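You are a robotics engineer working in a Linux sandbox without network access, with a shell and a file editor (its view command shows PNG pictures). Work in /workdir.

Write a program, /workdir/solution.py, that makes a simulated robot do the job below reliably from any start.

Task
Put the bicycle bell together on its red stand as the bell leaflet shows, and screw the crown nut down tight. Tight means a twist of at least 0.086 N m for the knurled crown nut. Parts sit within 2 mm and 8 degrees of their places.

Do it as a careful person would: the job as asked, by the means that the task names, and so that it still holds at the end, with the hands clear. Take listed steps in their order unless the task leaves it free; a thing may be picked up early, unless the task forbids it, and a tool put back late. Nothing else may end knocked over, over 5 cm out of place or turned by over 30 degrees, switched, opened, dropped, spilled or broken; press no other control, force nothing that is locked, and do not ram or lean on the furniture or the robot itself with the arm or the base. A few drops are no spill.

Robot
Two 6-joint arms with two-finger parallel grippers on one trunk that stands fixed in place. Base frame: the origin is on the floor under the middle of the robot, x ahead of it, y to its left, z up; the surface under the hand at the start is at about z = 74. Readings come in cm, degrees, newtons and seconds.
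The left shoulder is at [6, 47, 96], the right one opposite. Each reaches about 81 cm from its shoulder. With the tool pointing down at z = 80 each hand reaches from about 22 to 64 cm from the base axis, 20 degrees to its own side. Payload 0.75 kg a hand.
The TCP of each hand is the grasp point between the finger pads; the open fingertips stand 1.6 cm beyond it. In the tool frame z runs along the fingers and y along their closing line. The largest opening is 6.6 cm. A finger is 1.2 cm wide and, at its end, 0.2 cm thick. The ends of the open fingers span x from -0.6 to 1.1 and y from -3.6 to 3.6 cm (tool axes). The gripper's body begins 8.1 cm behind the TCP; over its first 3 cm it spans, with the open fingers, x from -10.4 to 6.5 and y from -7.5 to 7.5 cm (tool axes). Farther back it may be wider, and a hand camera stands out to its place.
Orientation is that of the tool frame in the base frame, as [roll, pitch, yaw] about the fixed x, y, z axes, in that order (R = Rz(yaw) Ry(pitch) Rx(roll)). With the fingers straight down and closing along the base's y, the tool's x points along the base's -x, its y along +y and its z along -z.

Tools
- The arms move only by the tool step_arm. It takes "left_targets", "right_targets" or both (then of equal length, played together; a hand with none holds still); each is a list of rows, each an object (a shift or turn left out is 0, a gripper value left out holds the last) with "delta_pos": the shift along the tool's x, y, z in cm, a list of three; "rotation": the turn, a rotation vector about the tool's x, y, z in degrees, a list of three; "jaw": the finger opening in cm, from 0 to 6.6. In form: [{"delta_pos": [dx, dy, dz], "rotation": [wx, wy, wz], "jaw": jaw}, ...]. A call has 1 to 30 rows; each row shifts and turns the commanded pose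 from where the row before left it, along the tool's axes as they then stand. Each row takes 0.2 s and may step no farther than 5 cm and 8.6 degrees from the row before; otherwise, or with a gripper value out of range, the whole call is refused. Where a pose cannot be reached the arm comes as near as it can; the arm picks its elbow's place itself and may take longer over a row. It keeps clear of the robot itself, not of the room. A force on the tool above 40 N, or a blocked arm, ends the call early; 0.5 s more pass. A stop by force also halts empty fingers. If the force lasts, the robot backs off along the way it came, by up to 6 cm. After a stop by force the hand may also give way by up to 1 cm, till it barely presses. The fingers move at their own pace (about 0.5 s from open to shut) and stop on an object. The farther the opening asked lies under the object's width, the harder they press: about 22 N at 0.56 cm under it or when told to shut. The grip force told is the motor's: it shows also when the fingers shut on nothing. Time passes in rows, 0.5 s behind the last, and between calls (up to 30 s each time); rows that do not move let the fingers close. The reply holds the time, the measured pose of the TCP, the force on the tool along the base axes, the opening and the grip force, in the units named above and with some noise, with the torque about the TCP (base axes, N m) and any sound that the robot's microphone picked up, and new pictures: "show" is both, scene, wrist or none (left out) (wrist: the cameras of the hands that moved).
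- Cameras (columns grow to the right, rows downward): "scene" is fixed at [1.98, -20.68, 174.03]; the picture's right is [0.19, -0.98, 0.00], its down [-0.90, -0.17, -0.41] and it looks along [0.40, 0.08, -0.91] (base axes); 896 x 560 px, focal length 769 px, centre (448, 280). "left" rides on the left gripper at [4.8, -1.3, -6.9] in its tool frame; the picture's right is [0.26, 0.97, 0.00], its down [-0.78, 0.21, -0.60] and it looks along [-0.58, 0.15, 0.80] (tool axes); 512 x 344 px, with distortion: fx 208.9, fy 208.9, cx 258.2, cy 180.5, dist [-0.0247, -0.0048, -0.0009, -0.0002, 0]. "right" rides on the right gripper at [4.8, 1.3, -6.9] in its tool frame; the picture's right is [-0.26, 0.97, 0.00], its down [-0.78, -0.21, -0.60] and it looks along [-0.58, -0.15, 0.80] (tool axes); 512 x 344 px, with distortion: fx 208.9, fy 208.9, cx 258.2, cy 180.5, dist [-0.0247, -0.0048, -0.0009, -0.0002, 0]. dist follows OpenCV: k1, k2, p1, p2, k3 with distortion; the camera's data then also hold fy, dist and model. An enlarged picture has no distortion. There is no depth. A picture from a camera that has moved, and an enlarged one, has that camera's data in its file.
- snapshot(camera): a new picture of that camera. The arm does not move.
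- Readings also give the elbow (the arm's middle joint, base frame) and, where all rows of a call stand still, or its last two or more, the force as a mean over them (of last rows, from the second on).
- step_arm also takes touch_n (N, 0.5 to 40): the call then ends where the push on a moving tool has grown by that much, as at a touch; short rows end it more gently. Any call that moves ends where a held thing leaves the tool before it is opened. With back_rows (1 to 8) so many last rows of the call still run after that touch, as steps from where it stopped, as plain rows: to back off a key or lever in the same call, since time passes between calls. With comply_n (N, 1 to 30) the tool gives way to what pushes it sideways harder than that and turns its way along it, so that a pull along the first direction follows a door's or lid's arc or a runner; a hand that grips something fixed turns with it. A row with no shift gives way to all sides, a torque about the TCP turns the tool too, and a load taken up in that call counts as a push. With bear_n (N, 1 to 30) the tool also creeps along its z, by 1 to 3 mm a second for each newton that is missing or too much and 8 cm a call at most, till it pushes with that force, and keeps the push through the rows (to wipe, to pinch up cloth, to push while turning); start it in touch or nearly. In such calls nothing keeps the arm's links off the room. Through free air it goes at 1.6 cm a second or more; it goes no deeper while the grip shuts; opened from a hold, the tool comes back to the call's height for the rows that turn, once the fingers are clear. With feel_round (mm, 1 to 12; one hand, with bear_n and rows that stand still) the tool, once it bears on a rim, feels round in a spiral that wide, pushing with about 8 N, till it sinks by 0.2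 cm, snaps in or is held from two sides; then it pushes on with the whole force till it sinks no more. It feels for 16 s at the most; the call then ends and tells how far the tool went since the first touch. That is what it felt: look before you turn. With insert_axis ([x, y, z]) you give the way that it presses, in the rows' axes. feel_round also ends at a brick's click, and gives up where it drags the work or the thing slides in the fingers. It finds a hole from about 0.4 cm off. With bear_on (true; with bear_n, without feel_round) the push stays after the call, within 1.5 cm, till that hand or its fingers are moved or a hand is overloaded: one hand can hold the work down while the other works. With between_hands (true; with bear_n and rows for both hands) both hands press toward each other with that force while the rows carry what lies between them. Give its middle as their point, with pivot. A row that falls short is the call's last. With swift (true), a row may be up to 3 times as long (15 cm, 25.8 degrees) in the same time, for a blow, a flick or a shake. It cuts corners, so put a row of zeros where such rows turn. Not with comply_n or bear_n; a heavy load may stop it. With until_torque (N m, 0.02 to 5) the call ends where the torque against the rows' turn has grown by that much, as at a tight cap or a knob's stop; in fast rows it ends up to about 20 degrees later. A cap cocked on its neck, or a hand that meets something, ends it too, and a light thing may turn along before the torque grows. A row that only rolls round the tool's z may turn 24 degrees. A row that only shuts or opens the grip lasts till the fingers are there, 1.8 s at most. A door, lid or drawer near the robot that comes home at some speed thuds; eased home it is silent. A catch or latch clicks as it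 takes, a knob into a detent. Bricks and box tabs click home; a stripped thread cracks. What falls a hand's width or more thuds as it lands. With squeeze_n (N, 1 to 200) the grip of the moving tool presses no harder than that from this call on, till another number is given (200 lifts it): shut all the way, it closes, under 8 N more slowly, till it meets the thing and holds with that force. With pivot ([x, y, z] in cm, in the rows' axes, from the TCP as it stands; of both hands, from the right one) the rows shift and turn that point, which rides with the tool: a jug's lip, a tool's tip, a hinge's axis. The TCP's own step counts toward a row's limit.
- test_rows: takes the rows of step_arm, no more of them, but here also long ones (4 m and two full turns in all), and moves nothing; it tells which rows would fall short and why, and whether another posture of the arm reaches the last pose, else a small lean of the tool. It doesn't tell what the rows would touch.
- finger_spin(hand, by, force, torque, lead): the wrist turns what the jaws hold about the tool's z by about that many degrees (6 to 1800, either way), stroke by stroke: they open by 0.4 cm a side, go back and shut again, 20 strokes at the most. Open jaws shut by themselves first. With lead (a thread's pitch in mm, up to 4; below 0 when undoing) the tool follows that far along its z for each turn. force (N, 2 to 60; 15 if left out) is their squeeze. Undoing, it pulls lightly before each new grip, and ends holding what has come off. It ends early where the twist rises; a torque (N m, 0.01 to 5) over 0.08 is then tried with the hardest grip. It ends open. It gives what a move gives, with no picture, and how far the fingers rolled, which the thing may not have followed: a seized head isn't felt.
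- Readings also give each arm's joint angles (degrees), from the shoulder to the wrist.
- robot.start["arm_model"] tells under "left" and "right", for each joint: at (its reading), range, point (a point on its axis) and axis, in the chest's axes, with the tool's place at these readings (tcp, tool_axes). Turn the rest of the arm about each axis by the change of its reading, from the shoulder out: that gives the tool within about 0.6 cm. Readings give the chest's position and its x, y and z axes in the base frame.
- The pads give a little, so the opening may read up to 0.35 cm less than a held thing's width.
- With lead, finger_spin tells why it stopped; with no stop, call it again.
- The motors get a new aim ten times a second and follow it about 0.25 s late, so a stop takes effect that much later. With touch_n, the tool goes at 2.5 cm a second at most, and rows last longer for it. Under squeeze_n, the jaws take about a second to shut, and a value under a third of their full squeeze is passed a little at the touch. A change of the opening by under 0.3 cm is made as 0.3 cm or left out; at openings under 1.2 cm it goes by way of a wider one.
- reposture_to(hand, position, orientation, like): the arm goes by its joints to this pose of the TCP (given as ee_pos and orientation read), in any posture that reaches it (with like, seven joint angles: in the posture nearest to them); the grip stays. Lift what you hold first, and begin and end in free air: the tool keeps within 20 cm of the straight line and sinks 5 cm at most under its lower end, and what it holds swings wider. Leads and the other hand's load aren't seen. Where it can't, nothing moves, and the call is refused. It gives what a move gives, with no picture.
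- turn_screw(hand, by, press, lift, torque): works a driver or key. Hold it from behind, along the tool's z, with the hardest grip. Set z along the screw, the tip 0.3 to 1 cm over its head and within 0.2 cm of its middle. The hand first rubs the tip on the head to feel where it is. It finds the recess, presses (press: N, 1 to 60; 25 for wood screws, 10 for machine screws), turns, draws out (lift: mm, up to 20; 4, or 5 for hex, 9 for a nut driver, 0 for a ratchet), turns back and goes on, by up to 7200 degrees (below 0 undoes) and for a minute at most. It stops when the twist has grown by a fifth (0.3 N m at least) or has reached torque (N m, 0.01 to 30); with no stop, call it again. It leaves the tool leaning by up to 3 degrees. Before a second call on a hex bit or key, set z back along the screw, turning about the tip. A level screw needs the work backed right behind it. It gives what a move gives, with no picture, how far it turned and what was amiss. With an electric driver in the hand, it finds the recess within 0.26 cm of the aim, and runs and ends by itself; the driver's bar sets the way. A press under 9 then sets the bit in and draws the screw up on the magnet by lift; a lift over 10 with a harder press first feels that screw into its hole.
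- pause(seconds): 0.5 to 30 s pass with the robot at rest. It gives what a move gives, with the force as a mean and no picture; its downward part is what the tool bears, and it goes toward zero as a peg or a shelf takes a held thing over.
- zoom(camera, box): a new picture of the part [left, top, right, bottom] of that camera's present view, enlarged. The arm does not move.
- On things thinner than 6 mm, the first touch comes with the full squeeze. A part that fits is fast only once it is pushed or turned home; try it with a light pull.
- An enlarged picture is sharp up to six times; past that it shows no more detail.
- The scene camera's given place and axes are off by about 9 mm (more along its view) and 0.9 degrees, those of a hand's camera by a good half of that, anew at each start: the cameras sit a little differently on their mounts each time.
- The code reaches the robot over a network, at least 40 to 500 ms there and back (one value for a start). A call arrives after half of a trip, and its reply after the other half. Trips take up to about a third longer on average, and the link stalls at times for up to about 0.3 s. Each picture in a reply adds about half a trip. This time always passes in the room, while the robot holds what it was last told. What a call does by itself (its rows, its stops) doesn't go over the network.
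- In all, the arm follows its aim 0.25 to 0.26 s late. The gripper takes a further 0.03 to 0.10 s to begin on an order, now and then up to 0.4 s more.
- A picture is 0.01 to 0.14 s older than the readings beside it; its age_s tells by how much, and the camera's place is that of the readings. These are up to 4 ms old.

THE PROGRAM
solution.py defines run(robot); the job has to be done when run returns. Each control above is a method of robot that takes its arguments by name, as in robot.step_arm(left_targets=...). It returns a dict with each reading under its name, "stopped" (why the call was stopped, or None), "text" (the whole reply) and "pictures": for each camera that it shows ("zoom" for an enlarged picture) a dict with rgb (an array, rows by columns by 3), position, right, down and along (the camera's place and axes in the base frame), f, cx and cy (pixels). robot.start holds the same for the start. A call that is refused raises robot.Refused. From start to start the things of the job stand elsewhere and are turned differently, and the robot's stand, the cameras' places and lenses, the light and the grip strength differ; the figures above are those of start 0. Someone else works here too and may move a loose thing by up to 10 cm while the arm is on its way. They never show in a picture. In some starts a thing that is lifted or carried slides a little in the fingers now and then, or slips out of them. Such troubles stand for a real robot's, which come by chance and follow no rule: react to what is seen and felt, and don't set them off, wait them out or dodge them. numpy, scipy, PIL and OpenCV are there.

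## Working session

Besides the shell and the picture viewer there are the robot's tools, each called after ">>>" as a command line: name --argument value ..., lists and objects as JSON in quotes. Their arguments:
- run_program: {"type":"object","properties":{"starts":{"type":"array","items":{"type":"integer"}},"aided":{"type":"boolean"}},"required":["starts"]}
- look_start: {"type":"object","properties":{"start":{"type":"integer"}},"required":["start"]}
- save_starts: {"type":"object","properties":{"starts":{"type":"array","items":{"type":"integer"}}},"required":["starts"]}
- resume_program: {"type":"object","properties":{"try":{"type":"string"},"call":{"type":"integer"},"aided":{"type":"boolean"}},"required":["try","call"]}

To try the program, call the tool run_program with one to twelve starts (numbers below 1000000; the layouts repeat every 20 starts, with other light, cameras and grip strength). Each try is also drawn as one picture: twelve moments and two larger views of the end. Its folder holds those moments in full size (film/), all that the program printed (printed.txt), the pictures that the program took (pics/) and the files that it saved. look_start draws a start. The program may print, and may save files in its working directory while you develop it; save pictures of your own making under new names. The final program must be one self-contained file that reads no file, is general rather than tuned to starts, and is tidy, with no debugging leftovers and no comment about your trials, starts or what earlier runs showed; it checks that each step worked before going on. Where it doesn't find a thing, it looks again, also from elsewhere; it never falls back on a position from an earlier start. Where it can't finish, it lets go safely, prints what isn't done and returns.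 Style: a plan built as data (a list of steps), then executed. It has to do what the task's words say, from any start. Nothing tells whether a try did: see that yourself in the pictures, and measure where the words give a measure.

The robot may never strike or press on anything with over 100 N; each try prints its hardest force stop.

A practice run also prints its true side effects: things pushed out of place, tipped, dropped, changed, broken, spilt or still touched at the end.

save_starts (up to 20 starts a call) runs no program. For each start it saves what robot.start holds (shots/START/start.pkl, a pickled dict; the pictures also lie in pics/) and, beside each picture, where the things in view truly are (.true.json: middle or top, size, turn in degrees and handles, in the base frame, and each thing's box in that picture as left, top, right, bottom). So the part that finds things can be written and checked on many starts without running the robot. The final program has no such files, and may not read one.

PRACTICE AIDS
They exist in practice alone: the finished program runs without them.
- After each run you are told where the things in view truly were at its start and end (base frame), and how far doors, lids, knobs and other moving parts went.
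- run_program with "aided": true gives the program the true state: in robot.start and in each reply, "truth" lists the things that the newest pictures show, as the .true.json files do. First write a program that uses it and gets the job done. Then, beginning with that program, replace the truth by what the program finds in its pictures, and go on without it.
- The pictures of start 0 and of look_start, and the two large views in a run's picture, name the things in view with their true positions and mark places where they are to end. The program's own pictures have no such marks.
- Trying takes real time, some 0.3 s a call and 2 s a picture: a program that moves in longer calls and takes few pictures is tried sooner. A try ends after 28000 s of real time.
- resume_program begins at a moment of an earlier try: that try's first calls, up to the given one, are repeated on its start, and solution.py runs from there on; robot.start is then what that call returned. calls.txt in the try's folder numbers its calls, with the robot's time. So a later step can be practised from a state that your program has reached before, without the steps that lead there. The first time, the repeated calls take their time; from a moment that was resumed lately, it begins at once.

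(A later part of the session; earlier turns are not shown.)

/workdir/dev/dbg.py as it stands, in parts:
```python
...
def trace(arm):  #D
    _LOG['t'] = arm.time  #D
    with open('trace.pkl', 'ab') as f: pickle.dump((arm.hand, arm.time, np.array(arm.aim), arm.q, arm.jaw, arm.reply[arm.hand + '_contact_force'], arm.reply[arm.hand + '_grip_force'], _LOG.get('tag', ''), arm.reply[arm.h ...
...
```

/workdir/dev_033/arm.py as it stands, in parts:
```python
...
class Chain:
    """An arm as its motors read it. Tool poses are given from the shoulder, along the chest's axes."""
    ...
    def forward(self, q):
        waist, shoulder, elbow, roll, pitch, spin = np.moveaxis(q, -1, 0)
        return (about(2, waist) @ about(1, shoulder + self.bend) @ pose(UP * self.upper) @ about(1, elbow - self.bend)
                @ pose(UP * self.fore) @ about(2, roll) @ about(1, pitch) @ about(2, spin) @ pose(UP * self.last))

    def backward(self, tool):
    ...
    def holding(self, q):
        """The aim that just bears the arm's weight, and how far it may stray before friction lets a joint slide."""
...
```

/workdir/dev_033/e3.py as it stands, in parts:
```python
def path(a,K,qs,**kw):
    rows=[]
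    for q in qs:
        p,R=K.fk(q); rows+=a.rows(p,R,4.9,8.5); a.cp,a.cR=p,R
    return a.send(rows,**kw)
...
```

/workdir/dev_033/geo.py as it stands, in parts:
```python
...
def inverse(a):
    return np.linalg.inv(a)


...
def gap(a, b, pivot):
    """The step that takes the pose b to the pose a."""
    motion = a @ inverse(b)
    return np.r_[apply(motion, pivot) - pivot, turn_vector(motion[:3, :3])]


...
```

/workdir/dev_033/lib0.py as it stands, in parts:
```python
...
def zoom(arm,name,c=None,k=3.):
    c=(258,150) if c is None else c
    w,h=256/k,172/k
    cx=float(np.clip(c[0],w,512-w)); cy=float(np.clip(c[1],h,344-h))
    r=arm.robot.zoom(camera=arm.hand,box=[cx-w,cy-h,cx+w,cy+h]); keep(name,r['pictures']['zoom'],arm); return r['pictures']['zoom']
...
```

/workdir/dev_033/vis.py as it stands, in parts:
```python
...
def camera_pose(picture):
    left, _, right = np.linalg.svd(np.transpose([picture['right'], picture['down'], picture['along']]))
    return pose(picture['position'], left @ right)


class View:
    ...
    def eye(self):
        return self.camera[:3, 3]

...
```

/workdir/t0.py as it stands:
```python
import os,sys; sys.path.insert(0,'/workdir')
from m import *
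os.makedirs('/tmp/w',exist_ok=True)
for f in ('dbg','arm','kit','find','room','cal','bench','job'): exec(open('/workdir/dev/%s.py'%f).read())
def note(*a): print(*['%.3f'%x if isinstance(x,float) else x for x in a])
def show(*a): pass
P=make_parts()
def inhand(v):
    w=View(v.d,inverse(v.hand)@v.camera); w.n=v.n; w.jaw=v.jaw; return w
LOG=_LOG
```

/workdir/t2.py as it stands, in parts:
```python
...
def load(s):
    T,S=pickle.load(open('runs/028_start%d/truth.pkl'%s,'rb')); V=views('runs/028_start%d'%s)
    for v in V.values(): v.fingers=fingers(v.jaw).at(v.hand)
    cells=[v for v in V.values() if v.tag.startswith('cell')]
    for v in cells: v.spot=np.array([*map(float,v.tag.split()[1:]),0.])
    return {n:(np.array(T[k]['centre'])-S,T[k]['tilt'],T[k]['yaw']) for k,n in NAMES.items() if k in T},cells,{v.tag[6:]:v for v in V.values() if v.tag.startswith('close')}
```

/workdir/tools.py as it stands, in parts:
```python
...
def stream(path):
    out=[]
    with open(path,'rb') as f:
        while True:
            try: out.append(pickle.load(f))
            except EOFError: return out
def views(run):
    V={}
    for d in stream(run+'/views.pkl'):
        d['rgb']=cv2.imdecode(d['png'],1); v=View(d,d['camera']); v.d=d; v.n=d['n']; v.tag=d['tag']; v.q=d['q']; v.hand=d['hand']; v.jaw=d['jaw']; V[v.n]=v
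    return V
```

```bash
cd /workdir; export OMP_NUM_THREADS=1 OPENBLAS_NUM_THREADS=1; cat > a3.py <<'E'
from t0 import *
import json
run='runs/'+sys.argv[1]
D=stream(run+'/views.pkl'); J=sorted(glob.glob(run+'/pics/*zoom.json')); print(len(D),len(J))
A=pickle.load(open(run+'/state03.pkl','rb'))[0]
ch={}
for h,a in A.items():
    c=Chain.__new__(Chain); c.__dict__.update(a['chain_']); ch[h]=c
for d,j in zip(D,J):
    j=json.load(open(j)); a=A[d['arm']]; c=ch[d['arm']]
    tool=camera_pose(j)@inverse(a['given_mount']); stale=c.root@c.forward(d['q'])
    g=gap(tool,stale,stale[:3,3])
    if np.linalg.norm(g[:3])>.04 or 80<=d['n']<=85: print(d['n'],d['t'],d['tag'],g,j['age_s'])
E
python3 a3.py 033_start410;  python3 a3.py 033_start407
```

```text
122 122
1 19.0 cal [ 0.069  0.021 -0.022  0.025  0.07   0.049] 0.028
2 19.0 cal [ 0.069  0.022 -0.022  0.031  0.071  0.051] 0.025
3 24.4 cal [ 0.089 -0.012 -0.036  0.019  0.044  0.018] 0.027
5 36.1 cal [-0.011 -0.046 -0.01  -0.028 -0.08   0.046] 0.026
6 42.4 cal [-0.007 -0.117  0.011  0.093 -0.105  0.039] 0.051
7 49.4 cal [ 0.004 -0.041 -0.025  0.001 -0.04   0.045] 0.052
8 56.4 cal [ 0.09  -0.022 -0.008  0.031  0.017 -0.026] 0.05
9 62.6 cal [ 0.108 -0.077  0.001  0.099  0.074  0.028] 0.051
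10 68.5 cal [ 0.052 -0.14   0.015  0.131  0.006 -0.007] 0.023
11 73.3 cal [ 0.095 -0.122 -0.04   0.122  0.071  0.019] 0.028
12 82.6 cal [ 0.071  0.007 -0.002  0.002 -0.02   0.019] 0.035
14 98.0 cal [ 0.041 -0.01   0.04   0.014 -0.043  0.019] 0.055
15 98.0 cal [ 0.043 -0.008  0.051  0.03  -0.053  0.012] 0.028
16 103.4 cal [ 0.063  0.019  0.025  0.099 -0.062 -0.019] 0.054
18 115.5 cal [ 0.019  0.097 -0.017  0.085  0.039 -0.002] 0.04
19 121.2 cal [0.049 0.14  0.007 0.104 0.033 0.013] 0.051
20 127.5 cal [-0.022  0.076  0.034 -0.047  0.026  0.092] 0.049
21 135.8 cal [ 0.097 -0.053  0.025 -0.014 -0.04   0.002] 0.03
22 141.4 cal [ 0.136 -0.002  0.06   0.062 -0.053  0.023] 0.032
23 147.7 cal [ 0.213  0.117  0.047  0.272 -0.28  -0.077] 0.037
24 153.7 cal [ 0.173  0.034  0.085  0.121 -0.165 -0.016] 0.038
25 162.5 cal [ 0.022 -0.024  0.069  0.022 -0.027  0.004] 0.029
26 164.7 cal [-0.002  0.001  0.063  0.018 -0.009  0.026] 0.051
31 177.1 survey [-0.024  0.065  0.01   0.005  0.051  0.004] 0.027
32 177.1 survey [-0.025  0.066  0.01   0.008  0.053  0.   ] 0.027
33 182.9 survey [-0.041  0.022  0.048  0.009  0.091  0.054] 0.046
34 182.9 survey [-0.04   0.022  0.048  0.01   0.085  0.054] 0.029
35 182.9 survey [-0.039  0.022  0.049  0.009  0.079  0.057] 0.055
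36 188.5 survey [-0.047  0.003  0.042  0.028  0.048 -0.017] 0.03
37 188.5 survey [-0.046  0.004  0.042  0.033  0.044 -0.022] 0.034
38 188.5 survey [-0.045  0.004  0.052  0.037  0.037 -0.024] 0.033
39 188.5 survey [-0.043  0.005  0.052  0.038  0.027 -0.024] 0.05
40 195.0 survey [-0.022 -0.013  0.064 -0.007 -0.001 -0.028] 0.048
41 195.0 survey [-0.021 -0.012  0.064 -0.    -0.007 -0.03 ] 0.042
42 202.4 survey [-0.     0.092  0.063  0.057  0.09   0.063] 0.053
43 202.4 survey [0.003 0.093 0.072 0.063 0.07  0.065] 0.036
44 202.4 survey [0.005 0.094 0.092 0.075 0.053 0.067] 0.032
45 209.0 survey [-0.006  0.087  0.023  0.033  0.012  0.078] 0.047
46 209.0 survey [-0.006  0.088  0.033  0.037  0.01   0.084] 0.037
47 215.4 survey [0.064 0.113 0.058 0.097 0.027 0.038] 0.055
48 215.4 survey [0.054 0.112 0.048 0.091 0.031 0.036] 0.025
49 221.5 survey [ 0.015  0.129  0.034  0.101  0.041 -0.023] 0.027
50 226.3 survey [0.046 0.153 0.032 0.094 0.036 0.027] 0.025
51 226.3 survey [0.045 0.153 0.032 0.088 0.037 0.026] 0.042
52 226.3 survey [0.044 0.142 0.022 0.087 0.044 0.025] 0.035
53 232.4 survey [0.026 0.106 0.034 0.091 0.088 0.036] 0.023
54 237.6 survey [ 0.06   0.108  0.059  0.043 -0.04   0.095] 0.042
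55 237.6 survey [ 0.078  0.101  0.068 -0.004 -0.1    0.108] 0.028
56 237.6 survey [ 0.069  0.102  0.078  0.002 -0.104  0.109] 0.048
57 244.0 survey [-0.002  0.051  0.005 -0.174  0.196  0.016] 0.027
58 248.1 survey [0.035 0.145 0.041 0.09  0.036 0.045] 0.025
59 258.6 examine dome -12.36 -29.96 -0.90 [ 0.044  0.16   0.034  0.135  0.01  -0.027] 0.035
60 270.2 examine dome -12.36 -29.96 -0.90 [ 0.096 -0.036  0.057  0.01  -0.087 -0.01 ] 0.055
61 289.6 examine lever -2.32 -12.20 0.00 [ 0.081 -0.032  0.05   0.03  -0.065  0.014] 0.052
62 299.3 examine lever -2.32 -12.20 0.00 [-0.01   0.099  0.051 -0.005  0.068  0.02 ] 0.023
63 312.9 examine nut -7.80 -14.68 0.00 [0.061 0.119 0.089 0.118 0.055 0.03 ] 0.025
64 321.3 examine nut -7.80 -14.68 0.00 [-0.045  0.008  0.038 -0.009 -0.001 -0.01 ] 0.029
65 337.4 examine spring -13.08 -2.16 0.00 [ 0.002 -0.029  0.047 -0.019 -0.01   0.018] 0.051
66 345.8 examine spring -13.08 -2.16 0.00 [0.026 0.112 0.092 0.096 0.07  0.   ] 0.031
67 358.3 pick lever [ 0.031 -0.065  0.046 -0.036 -0.043  0.006] 0.041
68 363.1 pick lever [ 0.035 -0.034  0.053 -0.022 -0.046  0.004] 0.023
69 374.1 pick lever [ 0.026  0.007  0.039  0.014 -0.031  0.004] 0.036
70 381.8 insert lever [ 0.047 -0.038  0.028  0.028 -0.019 -0.015] 0.04
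71 381.8 insert lever [ 0.06  -0.035  0.04   0.057 -0.039 -0.023] 0.026
72 389.9 insert lever [ 0.022 -0.014  0.039  0.007 -0.027  0.017] 0.041
73 445.3 insert lever [ 0.042 -0.049  0.046  0.018  0.021 -0.038] 0.05
74 455.4 insert lever [ 0.042 -0.017  0.026 -0.013 -0.046  0.012] 0.054
75 465.6 inspect lever [ 0.031 -0.013  0.03   0.1    0.202 -0.033] 0.024
76 465.6 inspect lever [ 0.032 -0.001  0.052  0.123  0.208 -0.046] 0.04
79 531.7 pick spring [-0.021  0.003  0.036  0.004 -0.014 -0.011] 0.037
80 538.2 insert spring [ 0.072  0.036 -0.083  0.151 -0.31  -0.059] 0.045
81 538.2 insert spring [ 0.061  0.023 -0.103  0.133 -0.298 -0.061] 0.024
82 542.9 insert spring [-0.055  0.026 -0.075 -0.021  0.232 -0.113] 0.05
83 549.6 insert spring [-0.014  0.008  0.029 -0.022  0.036  0.032] 0.051
84 602.0 insert spring [-0.     0.001  0.01   0.014  0.01  -0.001] 0.032
85 605.1 insert spring [ 0.015 -0.006  0.032 -0.023  0.048 -0.015] 0.034
86 615.6 inspect spring [ 0.087 -0.012  0.005 -0.014 -0.072 -0.006] 0.041
87 615.6 inspect spring [ 0.088  0.01   0.028  0.007 -0.101  0.008] 0.04
88 629.8 examine spring -0.11 -1.62 6.45 [ 0.13   0.015  0.037  0.102 -0.07   0.001] 0.04
89 633.6 examine spring -0.11 -1.62 6.45 [ 0.119  0.02   0.017  0.054 -0.078  0.021] 0.045
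90 651.9 pick spring [0.006 0.115 0.06  0.065 0.108 0.032] 0.023
91 660.8 pick spring [-0.012  0.12   0.026  0.052  0.079  0.04 ] 0.033
92 691.5 examine spring -0.41 -2.16 6.53 [0.074 0.133 0.095 0.134 0.016 0.042] 0.034
93 698.6 examine spring -0.41 -2.16 6.53 [0.016 0.079 0.006 0.025 0.021 0.048] 0.028
94 714.6 pick spring [-0.02   0.039  0.065 -0.012  0.105  0.082] 0.053
95 719.8 pick spring [-0.023  0.05   0.045  0.008  0.03   0.065] 0.025
96 783.7 examine spring -0.16 -1.31 6.53 [-0.017  0.093  0.057  0.032  0.066  0.061] 0.025
97 787.5 examine spring -0.16 -1.31 6.53 [-0.016  0.081  0.082  0.033  0.036  0.055] 0.047
98 804.5 pick spring [ 0.05   0.123  0.049  0.096  0.03  -0.051] 0.025
99 818.8 examine spring -0.77 -0.63 6.60 [ 0.002  0.054  0.019 -0.001  0.021  0.018] 0.054
100 826.7 examine spring -0.77 -0.63 6.60 [0.042 0.123 0.108 0.118 0.029 0.048] 0.055
101 853.5 pick spring [ 0.102 -0.114  0.034  0.109  0.027  0.005] 0.055
102 866.8 examine spring -0.48 -1.38 6.60 [ 0.063 -0.132  0.009  0.12  -0.061  0.123] 0.054
103 885.2 examine spring -0.48 -1.38 6.60 [ 0.045 -0.056  0.025 -0.039  0.03  -0.033] 0.033
104 896.4 survey [ 0.037 -0.04   0.069 -0.003 -0.06   0.031] 0.043
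105 901.4 survey [ 0.014 -0.006  0.041 -0.013 -0.011  0.067] 0.028
106 901.4 survey [ 0.016 -0.005  0.051 -0.007 -0.024  0.069] 0.048
107 901.4 survey [ 0.017 -0.005  0.062 -0.002 -0.035  0.069] 0.038
108 901.4 survey [ 0.019 -0.004  0.072  0.004 -0.048  0.071] 0.048
110 913.5 survey [-0.01   0.038  0.02  -0.003  0.066 -0.   ] 0.038
111 913.5 survey [-0.01   0.037  0.02  -0.009  0.069 -0.002] 0.051
113 913.5 survey [-0.01   0.036  0.02  -0.013  0.071  0.006] 0.027
114 913.5 survey [-0.01   0.037  0.02  -0.01   0.066  0.005] 0.054
115 920.8 survey [-0.022  0.093  0.035  0.036  0.065  0.023] 0.029
116 926.4 survey [-0.015  0.1    0.063 -0.047  0.183  0.017] 0.027
117 926.4 survey [-0.014  0.101  0.073 -0.041  0.176  0.022] 0.024
118 932.7 survey [0.023 0.107 0.002 0.09  0.07  0.054] 0.055
119 942.0 examine spring -0.36 -0.84 6.21 [0.007 0.102 0.088 0.048 0.025 0.103] 0.052
120 945.9 examine spring -0.36 -0.84 6.21 [0.003 0.092 0.053 0.025 0.05  0.109] 0.031
121 959.1 pick spring [ 0.046  0.062 -0.018  0.083 -0.174 -0.045] 0.04
122 966.1 pick spring [-0.032  0.061  0.015 -0.014  0.007  0.036] 0.038
208 208
1 20.4 cal [ 0.036  0.087  0.025 -0.019 -0.098  0.019] 0.04
2 20.4 cal [ 0.036  0.088  0.025 -0.011 -0.097  0.02 ] 0.03
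3 26.3 cal [ 0.012  0.093  0.016 -0.054 -0.055 -0.011] 0.046
4 32.9 cal [-0.046  0.001  0.02  -0.013 -0.027 -0.03 ] 0.035
5 38.8 cal [ 0.08  -0.198 -0.041 -0.385 -0.118 -0.132] 0.041
6 45.3 cal [ 0.107 -0.089  0.037 -0.061  0.033 -0.001] 0.017
7 52.4 cal [ 0.029 -0.016  0.031  0.137 -0.082 -0.095] 0.023
8 60.3 cal [ 0.049  0.134 -0.013  0.012 -0.017  0.024] 0.019
9 66.7 cal [ 0.145  0.082  0.06  -0.036 -0.011  0.046] 0.038
10 73.2 cal [ 0.206  0.032  0.024 -0.061 -0.007 -0.017] 0.037
11 79.1 cal [ 0.148  0.083  0.035 -0.063 -0.033  0.013] 0.033
12 88.9 cal [ 0.01   0.072  0.061  0.01  -0.043  0.004] 0.044
13 91.6 cal [ 0.012  0.072  0.046  0.006 -0.036  0.011] 0.035
14 104.3 cal [ 0.031  0.034  0.025 -0.056  0.004 -0.005] 0.027
15 104.3 cal [ 0.033  0.035  0.046 -0.045 -0.009 -0.002] 0.027
16 110.4 cal [ 0.049  0.068  0.    -0.025  0.013  0.023] 0.039
19 129.4 cal [-0.069  0.086  0.03   0.056 -0.069 -0.06 ] 0.033
20 136.1 cal [-0.037  0.027 -0.     0.005 -0.035 -0.036] 0.029
21 144.0 cal [ 0.017  0.035  0.048 -0.033  0.082  0.014] 0.026
22 150.6 cal [ 0.021  0.119  0.022 -0.065 -0.026 -0.012] 0.021
23 157.3 cal [-0.078  0.113  0.047 -0.055 -0.035 -0.043] 0.024
24 164.2 cal [ 0.027  0.141 -0.048 -0.066  0.039 -0.063] 0.02
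25 173.2 cal [  1.1    15.579   2.036  29.909 -16.258  83.684] 0.045
26 175.8 cal [  1.113  15.601   2.002  29.995 -16.254  83.668] 0.02
27 181.6 survey [  8.411  31.087  -6.939   0.821 -32.958 -57.759] 0.049
28 181.6 survey [  8.414  31.064  -6.907   0.806 -32.991 -57.753] 0.023
29 181.6 survey [  8.527  30.789  -6.69    0.796 -32.729 -58.169] 0.023
30 181.6 survey [  8.529  30.775  -6.657   0.781 -32.764 -58.168] 0.037
31 188.5 survey [ 1.438 18.199 -9.16  -5.161  7.311 15.3  ] 0.04
32 188.5 survey [  2.684  33.293  -7.074  -4.321 -22.389 -44.942] 0.022
33 188.5 survey [  2.697  33.319  -7.041  -4.333 -22.43  -44.946] 0.02
34 194.8 survey [ 9.511 10.04  -9.844 -5.394  5.855  0.269] 0.035
35 194.8 survey [ 10.791  25.165  -7.871  -0.934 -24.218 -59.689] 0.024
36 201.1 survey [-10.461  26.797  -8.105  -5.136 -13.538 -46.249] 0.021
37 206.8 survey [ 10.233  16.387  -7.883   2.242 -23.748 -74.541] 0.042
38 206.8 survey [ 10.246  16.372  -7.849   2.225 -23.797 -74.536] 0.02
39 206.8 survey [  1.665 -14.383  -1.14   -7.095   5.895 -15.24 ] 0.04
40 206.8 survey [  1.676 -14.382  -1.13   -7.083   5.89  -15.238] 0.031
41 217.3 survey [-11.927  19.577  -7.708 -22.737 -19.957  43.545] 0.033
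42 222.1 survey [ -4.884  11.802  -7.597 -19.206 -22.426  28.673] 0.024
43 222.1 survey [-13.441 -18.96   -0.963   1.483   1.602  89.12 ] 0.021
44 227.9 survey [-19.367 -19.012  -0.82    1.949   1.91  119.373] 0.044
45 233.9 survey [ 10.486 -31.513  -0.324   1.508   1.667  74.785] 0.026
46 240.1 survey [-14.015 -27.126   0.216  -3.108 -23.47  128.373] 0.037
47 240.1 survey [-14.015 -27.127   0.215  -3.11  -23.467 128.376] 0.043
48 246.8 survey [  2.32  -29.279   0.748  -0.955  -7.003 120.063] 0.019
49 251.3 survey [ -4.65  -29.757   0.239  -2.076  -7.368 134.856] 0.022
50 251.3 survey [ 16.6   -31.414   0.494  -8.745 -16.854 119.545] 0.018
51 256.6 survey [ -9.241 -21.235   0.745 -14.823  -6.03  153.73 ] 0.027
52 256.6 survey [ -9.25  -21.234   0.745 -14.829  -6.04  153.734] 0.014
53 271.9 survey [-15.127 -32.775   0.915   4.878   3.354  59.27 ] 0.027
54 277.2 survey [-22.681 -36.339   1.605  13.142   8.034  25.752] 0.024
55 283.0 survey [ 23.025 -44.505   0.832   9.765   6.461 -74.629] 0.018
56 283.0 survey [ 16.017 -36.726   0.758   8.24    7.264 -59.48 ] 0.023
57 283.0 survey [ 16.018 -36.726   0.768   8.245   7.259 -59.485] 0.043
58 290.1 survey [  -1.466  -36.675    0.71     9.664    8.228 -120.188] 0.038
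59 300.2 examine dome 6.40 -13.72 0.00 [ -16.481    9.846   11.205   39.2     10.755 -102.13 ] 0.027
60 315.4 examine dome 6.40 -13.72 0.00 [  1.77   11.181  10.263  -6.638 -23.722 -17.527] 0.036
61 334.1 examine lever 3.28 -26.04 0.00 [  6.157  23.566  10.645  -4.911 -16.263 -11.875] 0.017
62 341.2 examine lever 3.28 -26.04 0.00 [-14.469  28.509   9.747  34.901  13.217 -45.51 ] 0.039
63 356.5 examine nut 10.80 -21.00 0.00 [-17.873  29.605  11.063 -16.072 -22.572  13.683] 0.014
64 363.6 examine nut 10.80 -21.00 0.00 [-15.372  23.448  10.232  37.499   3.92  -45.205] 0.028
65 381.4 examine spring 12.67 -4.05 -0.90 [-14.564  13.126  12.015 -17.625 -31.207   7.377] 0.04
66 387.6 examine spring 12.67 -4.05 -0.90 [-10.051   9.825  12.012  17.071  10.894 -12.106] 0.04
67 403.7 pick lever [   2.625   39.329   12.955    7.713   -1.451 -115.93 ] 0.045
68 408.8 pick lever [ 10.013  42.565  14.754   0.277  -6.994 -82.295] 0.047
69 420.8 pick lever [ -13.117   47.836   14.269    8.34    -2.036 -101.819] 0.016
70 434.0 insert lever [ -6.644  28.719   8.036  -3.718  -3.786 146.34 ] 0.03
71 434.0 insert lever [ -6.644  28.719   8.036  -3.72   -3.781 146.346] 0.023
72 439.3 insert lever [ 16.997  28.724   8.747  -1.399  -5.067 177.227] 0.019
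73 472.3 insert lever [   8.1     -7.898   -1.293   38.497  -14.649 -160.662] 0.033
74 475.8 insert lever [ 14.064 -13.559  -0.363  27.05   17.158  44.342] 0.046
75 489.5 inspect lever [ 10.146 -26.774  -4.819 -20.779 -59.836 151.88 ] 0.017
76 489.5 inspect lever [   6.432  -21.462   -3.733   30.251   15.807 -111.952] 0.039
77 501.6 pick spring [ -0.281 -19.326   3.363  12.44  -22.219  58.496] 0.019
78 507.0 pick spring [ -2.738 -14.188   6.53  -35.576 -12.475 130.76 ] 0.038
79 519.1 pick spring [  1.712  -3.154   3.517  13.338 -20.973  59.489] 0.018
80 526.9 insert spring [  9.938  -3.081  -3.307 -49.929  -3.259  86.344] 0.044
81 526.9 insert spring [  3.22  -21.036  -4.345   6.387  17.946 -66.382] 0.02
82 533.2 insert spring [  3.645 -20.758  -6.102   8.109  17.302 -66.164] 0.019
83 562.7 insert spring [  3.32  -20.906  -4.502   7.493  17.144 -66.538] 0.024
84 566.2 insert spring [ -3.273  -1.833   1.863 -10.581  18.297  43.623] 0.036
85 578.4 inspect spring [ -2.785   1.329  -1.364 -33.743 -32.972  82.549] 0.026
86 578.4 inspect spring [ -2.924   1.331  -2.227 -32.816 -31.278  82.737] 0.041
87 587.8 inspect lever [  0.727  -0.769  -3.304 -48.862 -16.657 124.827] 0.037
88 587.8 inspect lever [  0.691  -0.753  -3.966 -49.266 -17.642 124.544] 0.015
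89 606.1 pick gear [  2.764 -14.816   6.886  -8.461 -48.035  69.521] 0.017
90 611.4 pick gear [  2.955 -14.912   9.41   -8.332 -48.385  69.4  ] 0.021
91 624.8 pick gear [ 19.868 -17.377  -0.083   9.45  -44.573 164.145] 0.025
92 636.2 insert gear [ 12.703  -7.262  -7.624  23.963 -12.971  70.3  ] 0.014
93 636.2 insert gear [ 12.466  -7.581  -6.819  23.832 -11.401  70.322] 0.046
94 645.1 insert gear [ -0.27   -4.348   0.662  -8.182 -28.768  66.308] 0.019
95 687.0 insert gear [ -0.28   -4.35    1.067  -8.19  -28.889  66.275] 0.043
96 690.6 insert gear [ -0.493  -4.338   0.702  -9.124 -28.447  66.611] 0.034
97 702.1 inspect gear [  0.307  -7.735  -0.856  35.265 -22.589  47.736] 0.019
98 702.1 inspect gear [  0.324  -7.648  -0.991  34.584 -21.583  47.976] 0.021
99 719.2 pick pinion [   6.888  -23.836    5.681   23.845   57.929 -161.341] 0.019
100 724.2 pick pinion [   6.709  -23.944    8.271   23.613   58.043 -161.077] 0.016
101 736.2 pick pinion [  2.903 -21.566   7.362 -40.993 -38.05  134.658] 0.042
102 751.1 insert pinion [ -4.97   -3.363  -0.19   28.093 -26.174 -35.989] 0.04
103 751.1 insert pinion [  -7.469   11.467   -6.936   -0.498    9.312 -111.473] 0.036
104 756.4 insert pinion [  -7.779   11.349   -8.723   -1.239    9.759 -111.323] 0.031
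105 766.1 insert pinion [  -7.388   11.234   -6.574   -0.844    9.785 -111.295] 0.02
106 782.1 insert pinion [ -0.113   1.919  -0.938  -5.678  -0.084 -13.38 ] 0.031
107 822.7 insert pinion [ -0.113   1.93   -0.539  -5.798  -0.351 -13.361] 0.025
108 826.2 insert pinion [ -0.119   1.885   0.791  -5.673  -0.348 -13.214] 0.025
109 839.3 inspect pinion [  3.525   2.607  -2.721 -34.637  49.18   84.232] 0.018
110 839.3 inspect pinion [  3.506   2.611  -3.314 -34.815  49.37   84.026] 0.022
111 852.2 pick rotor [ -0.727  -7.455   3.886 -28.281  26.745  71.106] 0.017
112 857.3 pick rotor [ -0.814  -7.716   6.41  -28.201  26.509  70.951] 0.034
113 869.5 pick rotor [  -7.926    5.429    1.422    0.52    -3.009 -122.427] 0.024
114 876.1 insert rotor [  -8.285   18.23    -8.903    1.925    3.909 -127.649] 0.032
115 876.1 insert rotor [  -8.255   17.985   -7.317    2.115    3.603 -128.308] 0.037
116 881.8 insert rotor [-0.551 -0.287  0.821 -1.788 -4.245 52.776] 0.016
117 885.3 insert rotor [-0.579 -0.323  1.4   -1.857 -3.833 52.494] 0.047
118 898.7 insert rotor [-0.359 -0.179  1.105 -1.582 -3.902 52.354] 0.018
119 940.8 insert rotor [-0.489 -0.207  1.062 -1.666 -4.686 52.279] 0.039
120 944.3 insert rotor [-0.439 -0.187  1.831 -2.572 -3.515 52.195] 0.048
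121 961.5 inspect rotor [ -1.866  -1.815  -1.446 -11.453 -38.661 -92.505] 0.034
122 961.5 inspect rotor [ -1.866  -1.835  -3.452 -11.63  -39.125 -92.513] 0.042
123 979.5 pick rotor [ -3.272  -1.02   -0.557  43.83  -45.556 -99.061] 0.024
124 985.0 pick rotor [ -3.089  -0.983   1.999  43.845 -46.133 -99.306] 0.025
125 1017.7 inspect rotor [  -2.807   11.512   -6.365  -44.915  -25.797 -131.118] 0.046
126 1017.7 inspect rotor [  -2.678   11.761   -8.859  -45.046  -25.801 -130.886] 0.041
127 1036.6 pick first ring [-0.347 -7.713 -0.706  0.05   0.233  0.174] 0.029
128 1041.8 pick first ring [  0.096 -20.288   9.399   3.647  -3.693   6.551] 0.028
129 1053.8 pick first ring [ -0.127 -20.36    7.959   3.396  -3.662   6.594] 0.029
130 1061.1 insert first ring [  0.761  -1.867   1.398   6.712   1.544 -39.256] 0.02
131 1061.1 insert first ring [  0.661  -1.796   0.792   7.092   1.194 -39.226] 0.025
132 1066.6 insert first ring [  0.637  -1.882   1.057   6.74    1.827 -39.121] 0.047
133 1093.4 insert first ring [  0.655  -1.821   0.951   6.51    1.996 -39.076] 0.017
134 1115.4 insert first ring [  0.664  -1.891  -0.054   7.236   0.749 -38.855] 0.018
135 1126.6 inspect first ring [ 2.983 -3.527  1.492 42.58  61.573 59.533] 0.022
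136 1126.6 inspect first ring [ 3.005 -3.53   1.512 42.534 61.57  59.525] 0.019
137 1145.9 inspect rotor [ -2.74   -0.948   0.41  -18.539 -41.251 -74.2  ] 0.029
138 1145.9 inspect rotor [ -2.911  -0.994  -2.105 -18.985 -41.196 -73.792] 0.044
139 1163.7 pick second ring [  -4.554  -18.718    6.555  -63.005   -4.983 -166.502] 0.024
140 1168.9 pick second ring [  -4.628  -18.617    8.709  -62.045   -3.536 -165.042] 0.038
141 1190.7 pick second ring [-7.197  0.834  0.37  -1.861 -1.774 46.532] 0.021
142 1201.3 insert second ring [  0.408  21.601  -7.495   2.539   3.136 -47.559] 0.046
143 1201.3 insert second ring [  0.638  21.647  -6.004   2.749   3.151 -47.562] 0.028
144 1207.0 insert second ring [ 0.008  3.153  0.578  0.436 -0.373 -0.882] 0.037
145 1233.0 insert second ring [-0.001  3.181  1.01   0.483 -0.556 -0.97 ] 0.048
146 1236.5 insert second ring [ 0.002  3.3    0.432  2.06  -0.81  -0.899] 0.016
147 1246.7 inspect second ring [  1.128   5.789  -3.867 -33.711  22.525  -2.048] 0.03
148 1246.7 inspect second ring [  1.128   5.819  -4.092 -33.637  22.627  -2.067] 0.029
149 1255.9 inspect rotor [ -3.622   4.062  -1.064 -34.332 -16.822  25.197] 0.023
150 1255.9 inspect rotor [ -3.61    4.059  -1.053 -34.347 -16.831  25.205] 0.041
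151 1264.7 pick rotor [ 2.821  0.764 -0.358 24.529 38.93  86.221] 0.04
152 1270.1 pick rotor [ 2.801  0.882  2.202 24.521 39.218 86.589] 0.038
153 1292.7 inspect rotor [   5.259   17.904   -6.017  -31.74   -17.952 -128.023] 0.044
154 1292.7 inspect rotor [   5.349   17.827   -8.139  -31.624  -17.494 -130.103] 0.036
155 1312.8 pick dome [  0.573  33.962  -0.03    1.174 -19.333 132.127] 0.028
156 1317.9 pick dome [  -6.867   13.507    8.312   -8.785    9.206 -133.157] 0.022
157 1329.8 pick dome [  -6.636   13.611    7.101   -8.726    9.132 -133.533] 0.023
158 1337.3 insert dome [   0.021   -0.132   -0.544  -10.417   10.268 -140.625] 0.034
159 1337.3 insert dome [   0.042   -0.17    -0.925  -10.572   10.251 -140.547] 0.018
160 1342.6 insert dome [   0.02     0.061   -0.654  -11.344    7.901 -140.642] 0.019
161 1373.2 insert dome [  -1.05    -2.494    3.941   31.793   39.411 -128.776] 0.04
162 1380.8 insert dome [  -1.252   -2.429    2.888   28.731   48.286 -142.962] 0.037
163 1380.8 insert dome [   2.715    2.754    1.216  -47.244   24.484 -139.861] 0.02
164 1389.9 insert dome [   2.79     2.699    2.034  -46.822   24.48  -139.93 ] 0.044
165 1423.2 insert dome [  -0.243    1.871    2.947  -11.65     8.792 -153.517] 0.02
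166 1426.9 insert dome [  -0.187    1.732    0.926  -11.937    9.395 -153.378] 0.036
167 1440.7 inspect dome [  2.222   5.523  -1.585  -5.627   4.068 113.666] 0.018
168 1440.7 inspect dome [  2.237   5.502  -1.541  -5.702   4.068 113.636] 0.029
169 1452.7 pick nut [ -3.452   6.959   0.009   1.575   1.841 113.894] 0.026
170 1457.7 pick nut [ -3.893   6.373  -0.705   0.878   2.394 113.832] 0.028
171 1469.9 pick nut [ -3.525   6.632  -0.305   2.702   2.915 113.636] 0.023
172 1479.1 insert nut [ 0.475  0.345 -2.07   1.83   3.903 37.796] 0.039
173 1479.1 insert nut [ 0.475  0.345 -2.07   1.83   3.904 37.798] 0.04
174 1484.5 insert nut [ 0.44   0.12  -1.915  0.309  4.787 37.38 ] 0.014
175 1518.9 insert nut [ 0.419  0.059 -1.927  0.297  5.062 37.462] 0.04
176 1522.5 insert nut [ 0.63   0.02  -0.779 -0.343  3.473 51.534] 0.026
177 1534.0 inspect nut [  0.339   2.695  -4.664  -8.875 -40.798  95.891] 0.023
178 1534.0 inspect nut [  0.239   2.735  -5.504  -9.205 -40.819  95.855] 0.03
179 1561.7 screw [  0.109  -0.915  -2.372   6.513 -30.228 138.589] 0.033
180 1561.7 screw [  0.063  -0.915  -2.943   7.229 -30.858 137.93 ] 0.041
181 1599.9 screw [ -0.471  -3.139   1.87   18.884  24.111 -77.754] 0.046
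182 1599.9 screw [ -0.458  -3.114   1.918  18.959  24.116 -77.733] 0.02
183 1639.4 screw [ 10.089 -20.867  -6.42  -21.733 -12.907   4.979] 0.044
184 1639.4 screw [ 10.44  -20.676  -8.577 -21.199 -13.483   4.831] 0.029
185 1670.6 screw [  9.873 -21.07   -7.583 -22.468 -12.475   5.472] 0.034
186 1670.6 screw [ -0.599  -1.04    1.096 -10.737 -26.48   87.263] 0.044
187 1704.0 screw [ -0.559  -0.958   1.248 -10.66  -26.317  87.607] 0.022
188 1704.0 screw [ -0.554  -1.013   0.306 -10.294 -26.608  87.616] 0.03
189 1757.4 screw [ -0.531  -0.995  -0.017 -10.537 -26.763  87.496] 0.033
190 1757.4 screw [ -0.523  -1.045  -0.045  -9.913 -27.637  89.516] 0.028
191 1806.8 screw [ -0.227  -3.661   3.712  21.771 -14.03   36.314] 0.016
192 1806.8 screw [ -0.216  -3.658   3.734  21.788 -14.052  36.311] 0.023
193 1880.2 screw [ 0.019 -0.048  0.246 -0.056  0.021  1.113] 0.03
194 1880.2 screw [ 0.031 -0.05   0.264 -0.075  0.003  1.113] 0.027
195 1934.0 screw [ 0.172 -0.11   0.186  0.006 -0.097  0.089] 0.038
196 1934.0 screw [ 0.183 -0.112  0.205 -0.008 -0.106  0.095] 0.022
197 1959.0 screw [  0.118  -0.138   0.565  -6.98   -5.498 143.776] 0.017
198 1959.0 screw [  0.118  -0.139   0.574  -6.988  -5.49  143.78 ] 0.031
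199 1996.3 screw [ -0.058   0.257   0.178  -6.69   -6.024 144.285] 0.026
200 1996.3 screw [ -0.057   0.255   0.187  -6.704  -6.01  144.289] 0.03
201 2028.5 screw [ -0.137   0.244   0.03   -6.889  -5.826 144.134] 0.019
202 2028.5 screw [ -0.126   0.231   0.068  -6.922  -5.804 144.141] 0.02
203 2058.0 screw [ -0.165   0.298   0.     -6.737  -6.126 143.989] 0.02
204 2058.0 screw [ -0.154   0.297   0.019  -6.754  -6.112 143.995] 0.027
205 2087.5 screw [ -0.171   0.195   0.186  -6.953  -6.167 144.086] 0.032
206 2087.5 screw [ -0.161   0.203   0.194  -6.968  -6.153 144.087] 0.026
207 2116.1 screw [ -0.006   0.154   0.073  -6.902  -6.502 144.153] 0.024
208 2116.1 screw [  0.004   0.153   0.092  -6.911  -6.492 144.161] 0.028
```

```bash
cd /workdir; export OMP_NUM_THREADS=1 OPENBLAS_NUM_THREADS=1; cat > a4.py <<'E'
from t0 import *
import json
rows=[];pics=[]
for r in ('033_start410','033_start402','033_start409','033_start417','033_start416'):
    run='runs/'+r
    A=pickle.load(open(run+'/state03.pkl','rb'))[0]; ch={}
    for h,a in A.items():
        c=Chain.__new__(Chain); c.__dict__.update(a['chain_']); ch[h]=c
    T=stream(run+'/trace.pkl')
    for a,b,c,d in zip(T,T[1:],T[2:],T[3:]):
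        if a[0]==b[0]==c[0] and np.any(a[2]!=b[2]) and np.all(b[2]==c[2]) and b[1]-a[1]<1.6 and abs(c[4]-b[4])<.05 and c[7][:5]!='screw':
            f=ch[a[0]].forward; p=lambda x:f(x[3])[:3,3]
            rows.append((c[1]-b[1],np.linalg.norm(p(b)-p(a)),np.linalg.norm(p(c)-p(b)),np.linalg.norm(p(d)-p(c)) if np.all(d[2]==c[2]) and d[0]==c[0] else np.nan,d[1]-c[1]))
    D=stream(run+'/views.pkl'); J=sorted(glob.glob(run+'/pics/*zoom.json'),key=lambda s:int(os.path.basename(s).split('_')[0]))
    for d,j in zip(D,J):
        j=json.load(open(j)); a=A[d['arm']]; c=ch[d['arm']]
        q=c.backward(inverse(c.root)@camera_pose(j)@inverse(a['given_mount']))
        k=[i for i,x in enumerate(T) if x[1]==d['t']]
        if not k or k[0]<2: continue
        k=k[0]; halted=np.abs(T[k][2]-c.holding(T[k-1][3])[0]).max()<1e-6; waited=np.all(T[k][2]==T[k-1][2])
        pics.append((halted,waited,*(q-d['q']),*(T[k][3]-T[k-1][3]),np.linalg.norm((c.forward(q)-c.forward(d['q']))[:3,3])))
R=np.array(rows); print(len(R))
for lo,hi in ((0,.1),(.1,.3),(.3,9)):
    s=(R[:,1]>=lo)&(R[:,1]<hi); print(lo,hi,s.sum(),np.nanmedian(R[s],0),np.nanpercentile(R[s],90,axis=0))
Q=np.array(pics,float)
for name,s in (('halted',Q[:,0]>0),('waited',Q[:,1]>0),('other',(Q[:,0]==0)&(Q[:,1]==0))):
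    print(name,s.sum(),'mean',Q[s,2:8].mean(0),'sd',Q[s,2:8].std(0),'dist',np.percentile(Q[s,-1],[50,90,99]))
s=Q[:,0]>0; print('during halt',Q[s,8:14].mean(0),Q[s,8:14].std(0),[round(np.corrcoef(Q[s,2+i],Q[s,8+i])[0,1],2) for i in range(6)])
E
python3 a4.py
```

```text
393
0 0.1 340 [2.2   0.033 0.04  0.042 2.1  ] [2.51  0.073 0.094 0.083 2.4  ]
0.1 0.3 31 [2.2   0.143 0.047 0.03  1.3  ] [3.    0.268 0.134 0.075 2.3  ]
0.3 9 22 [1.45  0.634 0.125   nan 0.8  ] [2.29  0.826 0.204   nan 1.2  ]
halted 786 mean [-0.     0.003 -0.04   0.008  0.032  0.004] sd [0.065 0.194 0.38  0.114 0.204 0.125] dist [0.104 0.162 0.202]
waited 87 mean [ 0.002 -0.022  0.023  0.001 -0.001  0.009] sd [0.069 0.152 0.307 0.093 0.169 0.098] dist [0.121 0.157 0.18 ]
other 69 mean [-0.005 -0.006  0.035 -0.021 -0.017  0.025] sd [0.077 0.175 0.353 0.136 0.237 0.138] dist [0.128 0.162 0.198]
during halt [-0.     0.001 -0.018  0.009  0.007 -0.017] [0.023 0.042 0.123 0.111 0.142 0.125] [np.float64(-0.07), np.float64(-0.08), np.float64(-0.01), np.float64(-0.21), np.float64(-0.07), np.float64(-0.17)]/workdir/a4.py:24: RuntimeWarning: All-NaN slice encountered
  s=(R[:,1]>=lo)&(R[:,1]<hi); print(lo,hi,s.sum(),np.nanmedian(R[s],0),np.nanpercentile(R[s],90,axis=0))
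numpy/lib/_nanfunctions_impl.py:1617: RuntimeWarning: All-NaN slice encountered
  return fnb._ureduce(a,
```

```bash
cd /workdir; export OMP_NUM_THREADS=1 OPENBLAS_NUM_THREADS=1; cat > a5.py <<'E'
from t0 import *
import json
for r in ('033_start410','033_start402','033_start409','033_start417'):
    run='runs/'+r
    A=pickle.load(open(run+'/state03.pkl','rb'))[0]; ch={}
    for h,a in A.items():
        c=Chain.__new__(Chain); c.__dict__.update(a['chain_']); ch[h]=c
    T=stream(run+'/trace.pkl')
    D=stream(run+'/views.pkl'); J=sorted(glob.glob(run+'/pics/*zoom.json'),key=lambda s:int(os.path.basename(s).split('_')[0]))
    for h in A:
        X=[];Y=[];W=[]
        for d,j in zip(D,J):
            if d['arm']!=h: continue
            j=json.load(open(j)); a=A[h]; c=ch[h]
            tool=camera_pose(j)@inverse(a['given_mount']); stale=c.root@c.forward(d['q'])
            g=gap(tool,stale,stale[:3,3]); R=stale[:3,:3]
            k=[i for i,x in enumerate(T) if x[1]==d['t']][0]; W.append(np.all(T[k][2]==T[k-1][2]))
            X.append(np.c_[R,np.eye(3)]); Y.append(g)
        X,Y,W=np.array(X),np.array(Y),np.array(W)
        s=np.linalg.lstsq(X.reshape(-1,6),Y[:,:3].ravel(),rcond=None)[0]; res=Y[:,:3]-X@s
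        t=np.linalg.lstsq(X.reshape(-1,6),Y[:,3:].ravel(),rcond=None)[0]; rr=Y[:,3:]-X@t
        print(r[-3:],h[0],len(Y),'tool/world pos',s,'rot',t,'res',np.percentile(np.linalg.norm(res,axis=1),[50,90,99]),np.percentile(np.linalg.norm(rr,axis=1),[50,90,99]),'waited',np.median(np.linalg.norm(res[W],axis=1)).round(3))
E
python3 a5.py 2>&1 | cut -c1-220
```

```text
410 l 15 tool/world pos [ 0.032  0.061  0.041  0.035 -0.062  0.029] rot [ 0.081 -0.019 -0.007  0.063 -0.017  0.02 ] res [0.023 0.029 0.041] [0.029 0.052 0.059] waited 0.027
410 r 107 tool/world pos [ 0.068 -0.039  0.018  0.06   0.05   0.038] rot [ 0.06   0.013  0.004  0.059 -0.     0.003] res [0.026 0.05  0.132] [0.044 0.169 0.339] waited 0.021
402 l 70 tool/world pos [-0.015  0.069  0.004 -0.027 -0.083  0.008] rot [-0.104 -0.023 -0.057 -0.071  0.031 -0.033] res [0.028 0.05  0.104] [0.044 0.117 0.402] waited 0.023
402 r 131 tool/world pos [ 0.048  0.038  0.032  0.064 -0.026  0.057] rot [-0.071 -0.013 -0.137 -0.075  0.021 -0.104] res [0.03  0.067 0.126] [0.042 0.096 0.323] waited 0.014
409 l 79 tool/world pos [ 0.016 -0.102  0.023  0.003  0.085  0.024] rot [ 0.04  -0.044  0.161  0.033  0.047  0.111] res [0.024 0.044 0.088] [0.042 0.067 0.263] waited 0.02
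409 r 125 tool/world pos [-0.073 -0.024  0.048 -0.081  0.002  0.056] rot [ 0.039 -0.047  0.171  0.026  0.048  0.147] res [0.022 0.042 0.088] [0.04  0.067 0.182] waited 0.017
417 l 141 tool/world pos [ 0.076  0.023  0.014  0.055 -0.044  0.009] rot [-0.011  0.044  0.021 -0.017 -0.036  0.012] res [0.024 0.041 0.085] [0.039 0.061 0.171] waited 0.02
417 r 55 tool/world pos [ 0.02  -0.061  0.047  0.031  0.046  0.058] rot [-0.009  0.07   0.064 -0.011 -0.061  0.062] res [0.024 0.04  0.076] [0.046 0.08  0.258] waited 0.028
```

```bash
cd /workdir; grep -l "left the tool" runs/0*/log.txt; for f in $(grep -l "left the tool" runs/0*/log.txt); do echo $f; grep -B4 -A7 "left the tool" $f | cut -c1-170; done | head -70; cat > solution.py <<'E'
def run(robot):
    r = robot.zoom(camera='left', box=[100, 100, 300, 234])
    print(sorted(r), r['text'])
    r = robot.snapshot(camera='left')
    print(sorted(r))
E
```

```text
runs/024_start1/log.txt
runs/029_start314/log.txt
runs/024_start1/log.txt
[1010 2] gripped q6 -157.76 lag 0.27 twist 0.034 F [-5.9 -6.8 -0.4] jaw 1.540 8.400 None []
[1010 2]  spun q6 -80.90 lag 0.41 twist -0.030 F [-4.6 -5.6 -2.6] jaw 1.570 9.200 None []
[1010 2]  spun q6 -3.90 lag 0.41 twist -0.021 F [11.2 15.4  4.1] jaw 1.520 7.200 None []
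[1010 2]  spun q6 73.01 lag 0.50 twist -0.025 F [-11.  -12.8  -3.2] jaw 1.570 11.100 None []
[1010 2]  spun q6 150.60 lag -0.09 twist 0.008 F [-2.2 -3.1  0.1] jaw 0.020 0.400 stopped in row 7 (right hand): the held thing left the tool; the commanded pose is now t
[1010 2]       truth {'name': 'knurled crown nut', 'centre': [44.0, 1.0, 84.7], 'yaw': -15.0, 'tilt': 0, 'foot_top_z': [84.1, 85.3]}
[1010 2] t: 1020.9
left_ee_pos: [31.2, 48.4, 105.3]
left_orientation: [179.9, 0.2, -176.9]
left_contact_force: [-0.3, 0.3, 0.3]
left_moment: [-0.02, -0.01, 0.02]
left_width: 6.59
runs/029_start314/log.txt
[1350 102] look dome 0.63/0.67 n190 [ 0.013 -0.102 -0.244 -0.783  0.255 -0.485]
[1355 103] look dome 0.71/0.71 n195 [ 0.034 -0.012  0.024 -0.022  0.045 -0.018]
[1357 103]    settled 1 slides left 3 aims 0 s 1 [-0.009 -0.04  -0.005  0.027  0.075 -0.041]
[1361 103] gripped dome 5.610 9.100 [ 0.018 -0.027 -0.075  0.127 -0.034 -0.176]
[1366 103] SETBACK fit the dome stopped in row 10 (right hand): the held thing left the tool; the commanded pose is now the measured one
[1367 103] DROPPED [  5.882 -25.394   0.   ]
[1371 103] ===== dome
[1382 108] EXAMINE dome merits [0.604 0.491] score 0.506 [  5.875 -25.302   1.042] tilt 1 yaw 15 low -0.13 sights 0.47 | 13.3 t1 z-0.13, 13.3 t1 z-0.13, 13.1 t1 z-0.14, 1
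[1382 108]       truth chrome dome [  5.9 -25.2   1.1] yaw -134.000 tilt 0
[1382 109] way dome seat 1.645 right tilt 0
[1393 109] pick dome right q [  9.  26. 110.  26.  43.  99.] w 5.780 tool z [ 0.155  0.268 -0.951] y [ 0.866 -0.5    0.   ]
[1393 109] look dome 0.50/0.54 n210 [-0.03  -0.003 -0.111  1.644 -0.408  0.061]
--
[1510 115] look nut 0.54/0.54 n243 [-0.016 -0.021 -0.006 -0.176 -0.35  -0.039]
[1514 116] look nut 0.53/0.53 n289 [-0.018 -0.029 -0.009  0.01   0.333  0.112]
[1528 116]    settled 7 slides left 3 aims 2 s 11 [-0.048 -0.041 -0.019  0.196  0.527 -0.08 ]
[1532 116] gripped nut 1.490 7.900 [ 0.017  0.036 -0.013 -0.135  0.036 -0.073]
[1535 116] SETBACK start the nut stopped in row 7 (right hand): the held thing left the tool; the commanded pose is now the measured one
[1537 116] DROPPED [13.587 -3.017 -0.9  ]
[1541 116] ===== nut
[1555 122] EXAMINE nut merits [0.403 0.521] score 0.418 [13.675 -2.537 -0.058] tilt 89 yaw -170 low -0.86 sights 0.56 | 11.8 t89 z-0.86, 11.8 t89 z-0.86, 7.0 t93 z-0.90, 
[1555 122]       truth knurled crown nut [13.7 -2.5 -0.1] yaw -86.000 tilt 90
[1555 122] way nut seat 25.000
[1555 123] way nut rest 8.371 right tilt 45
[1566 123] pick nut right q [36. 55. 53.  2. 68. 36.] w 1.600 tool z [-0.995  0.     0.105] y [-0. -1.  0.]
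```

>>> run_program --starts '[0]'

```text
start 0: the program ran to its end; ended at 1 s after 2 calls; force stops 0; side effects: none; picture: runs/034_start0/film.png
truly, at the start (base frame, cm): thumb lever middle [50.6, -33.3, 74.7], turned 52.0 degrees; return spring middle [45.7, -14.9, 75.2], turned -16.0 degrees; white gear middle [35.5, 7.5, 75.9], turned -90.0 degrees; brass pinion middle [35.5, 15.0, 76.0], turned -90.0 degrees; green rotor middle [43.5, 8.5, 76.2], turned -90.0 degrees; striker ring middle [43.8, 16.0, 75.9], turned -90.0 degrees; striker ring middle [50.6, 16.0, 75.9], turned -90.0 degrees; chrome dome middle [53.1, 0.6, 76.0], turned -5.0 degrees; knurled crown nut middle [51.4, 9.5, 75.5], turned -136.0 degrees; bell stand middle [44.0, -4.0, 79.7], turned -90.0 degrees; bell board middle [43.0, -4.0, 75.1], turned -90.0 degrees; folded orange t-shirt middle [72.5, 24.2, 77.1], turned -89.0 degrees
truly, at the end (base frame, cm): thumb lever middle [50.6, -33.3, 74.7], turned 52.0 degrees; return spring middle [45.7, -14.9, 75.2], turned -16.0 degrees; white gear middle [35.5, 7.5, 75.9], turned -90.0 degrees; brass pinion middle [35.5, 15.0, 76.0], turned -90.0 degrees; green rotor middle [43.5, 8.5, 76.2], turned -90.0 degrees; striker ring middle [43.8, 16.0, 75.9], turned -90.0 degrees; striker ring middle [50.6, 16.0, 75.9], turned -90.0 degrees; chrome dome middle [53.1, 0.6, 76.0], turned -5.0 degrees; knurled crown nut middle [51.4, 9.5, 75.5], turned -136.0 degrees; bell stand middle [44.0, -4.0, 79.7], turned -90.0 degrees; bell board middle [43.0, -4.0, 75.1], turned -90.0 degrees; folded orange t-shirt middle [72.5, 24.2, 77.1], turned -89.0 degrees
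['2.52 times; it has an f, cx and cy of its own', 'pictures', 'stopped', 'text'] 2.52 times; it has an f, cx and cy of its own
['pictures', 'stopped', 'taken', 'text']
```

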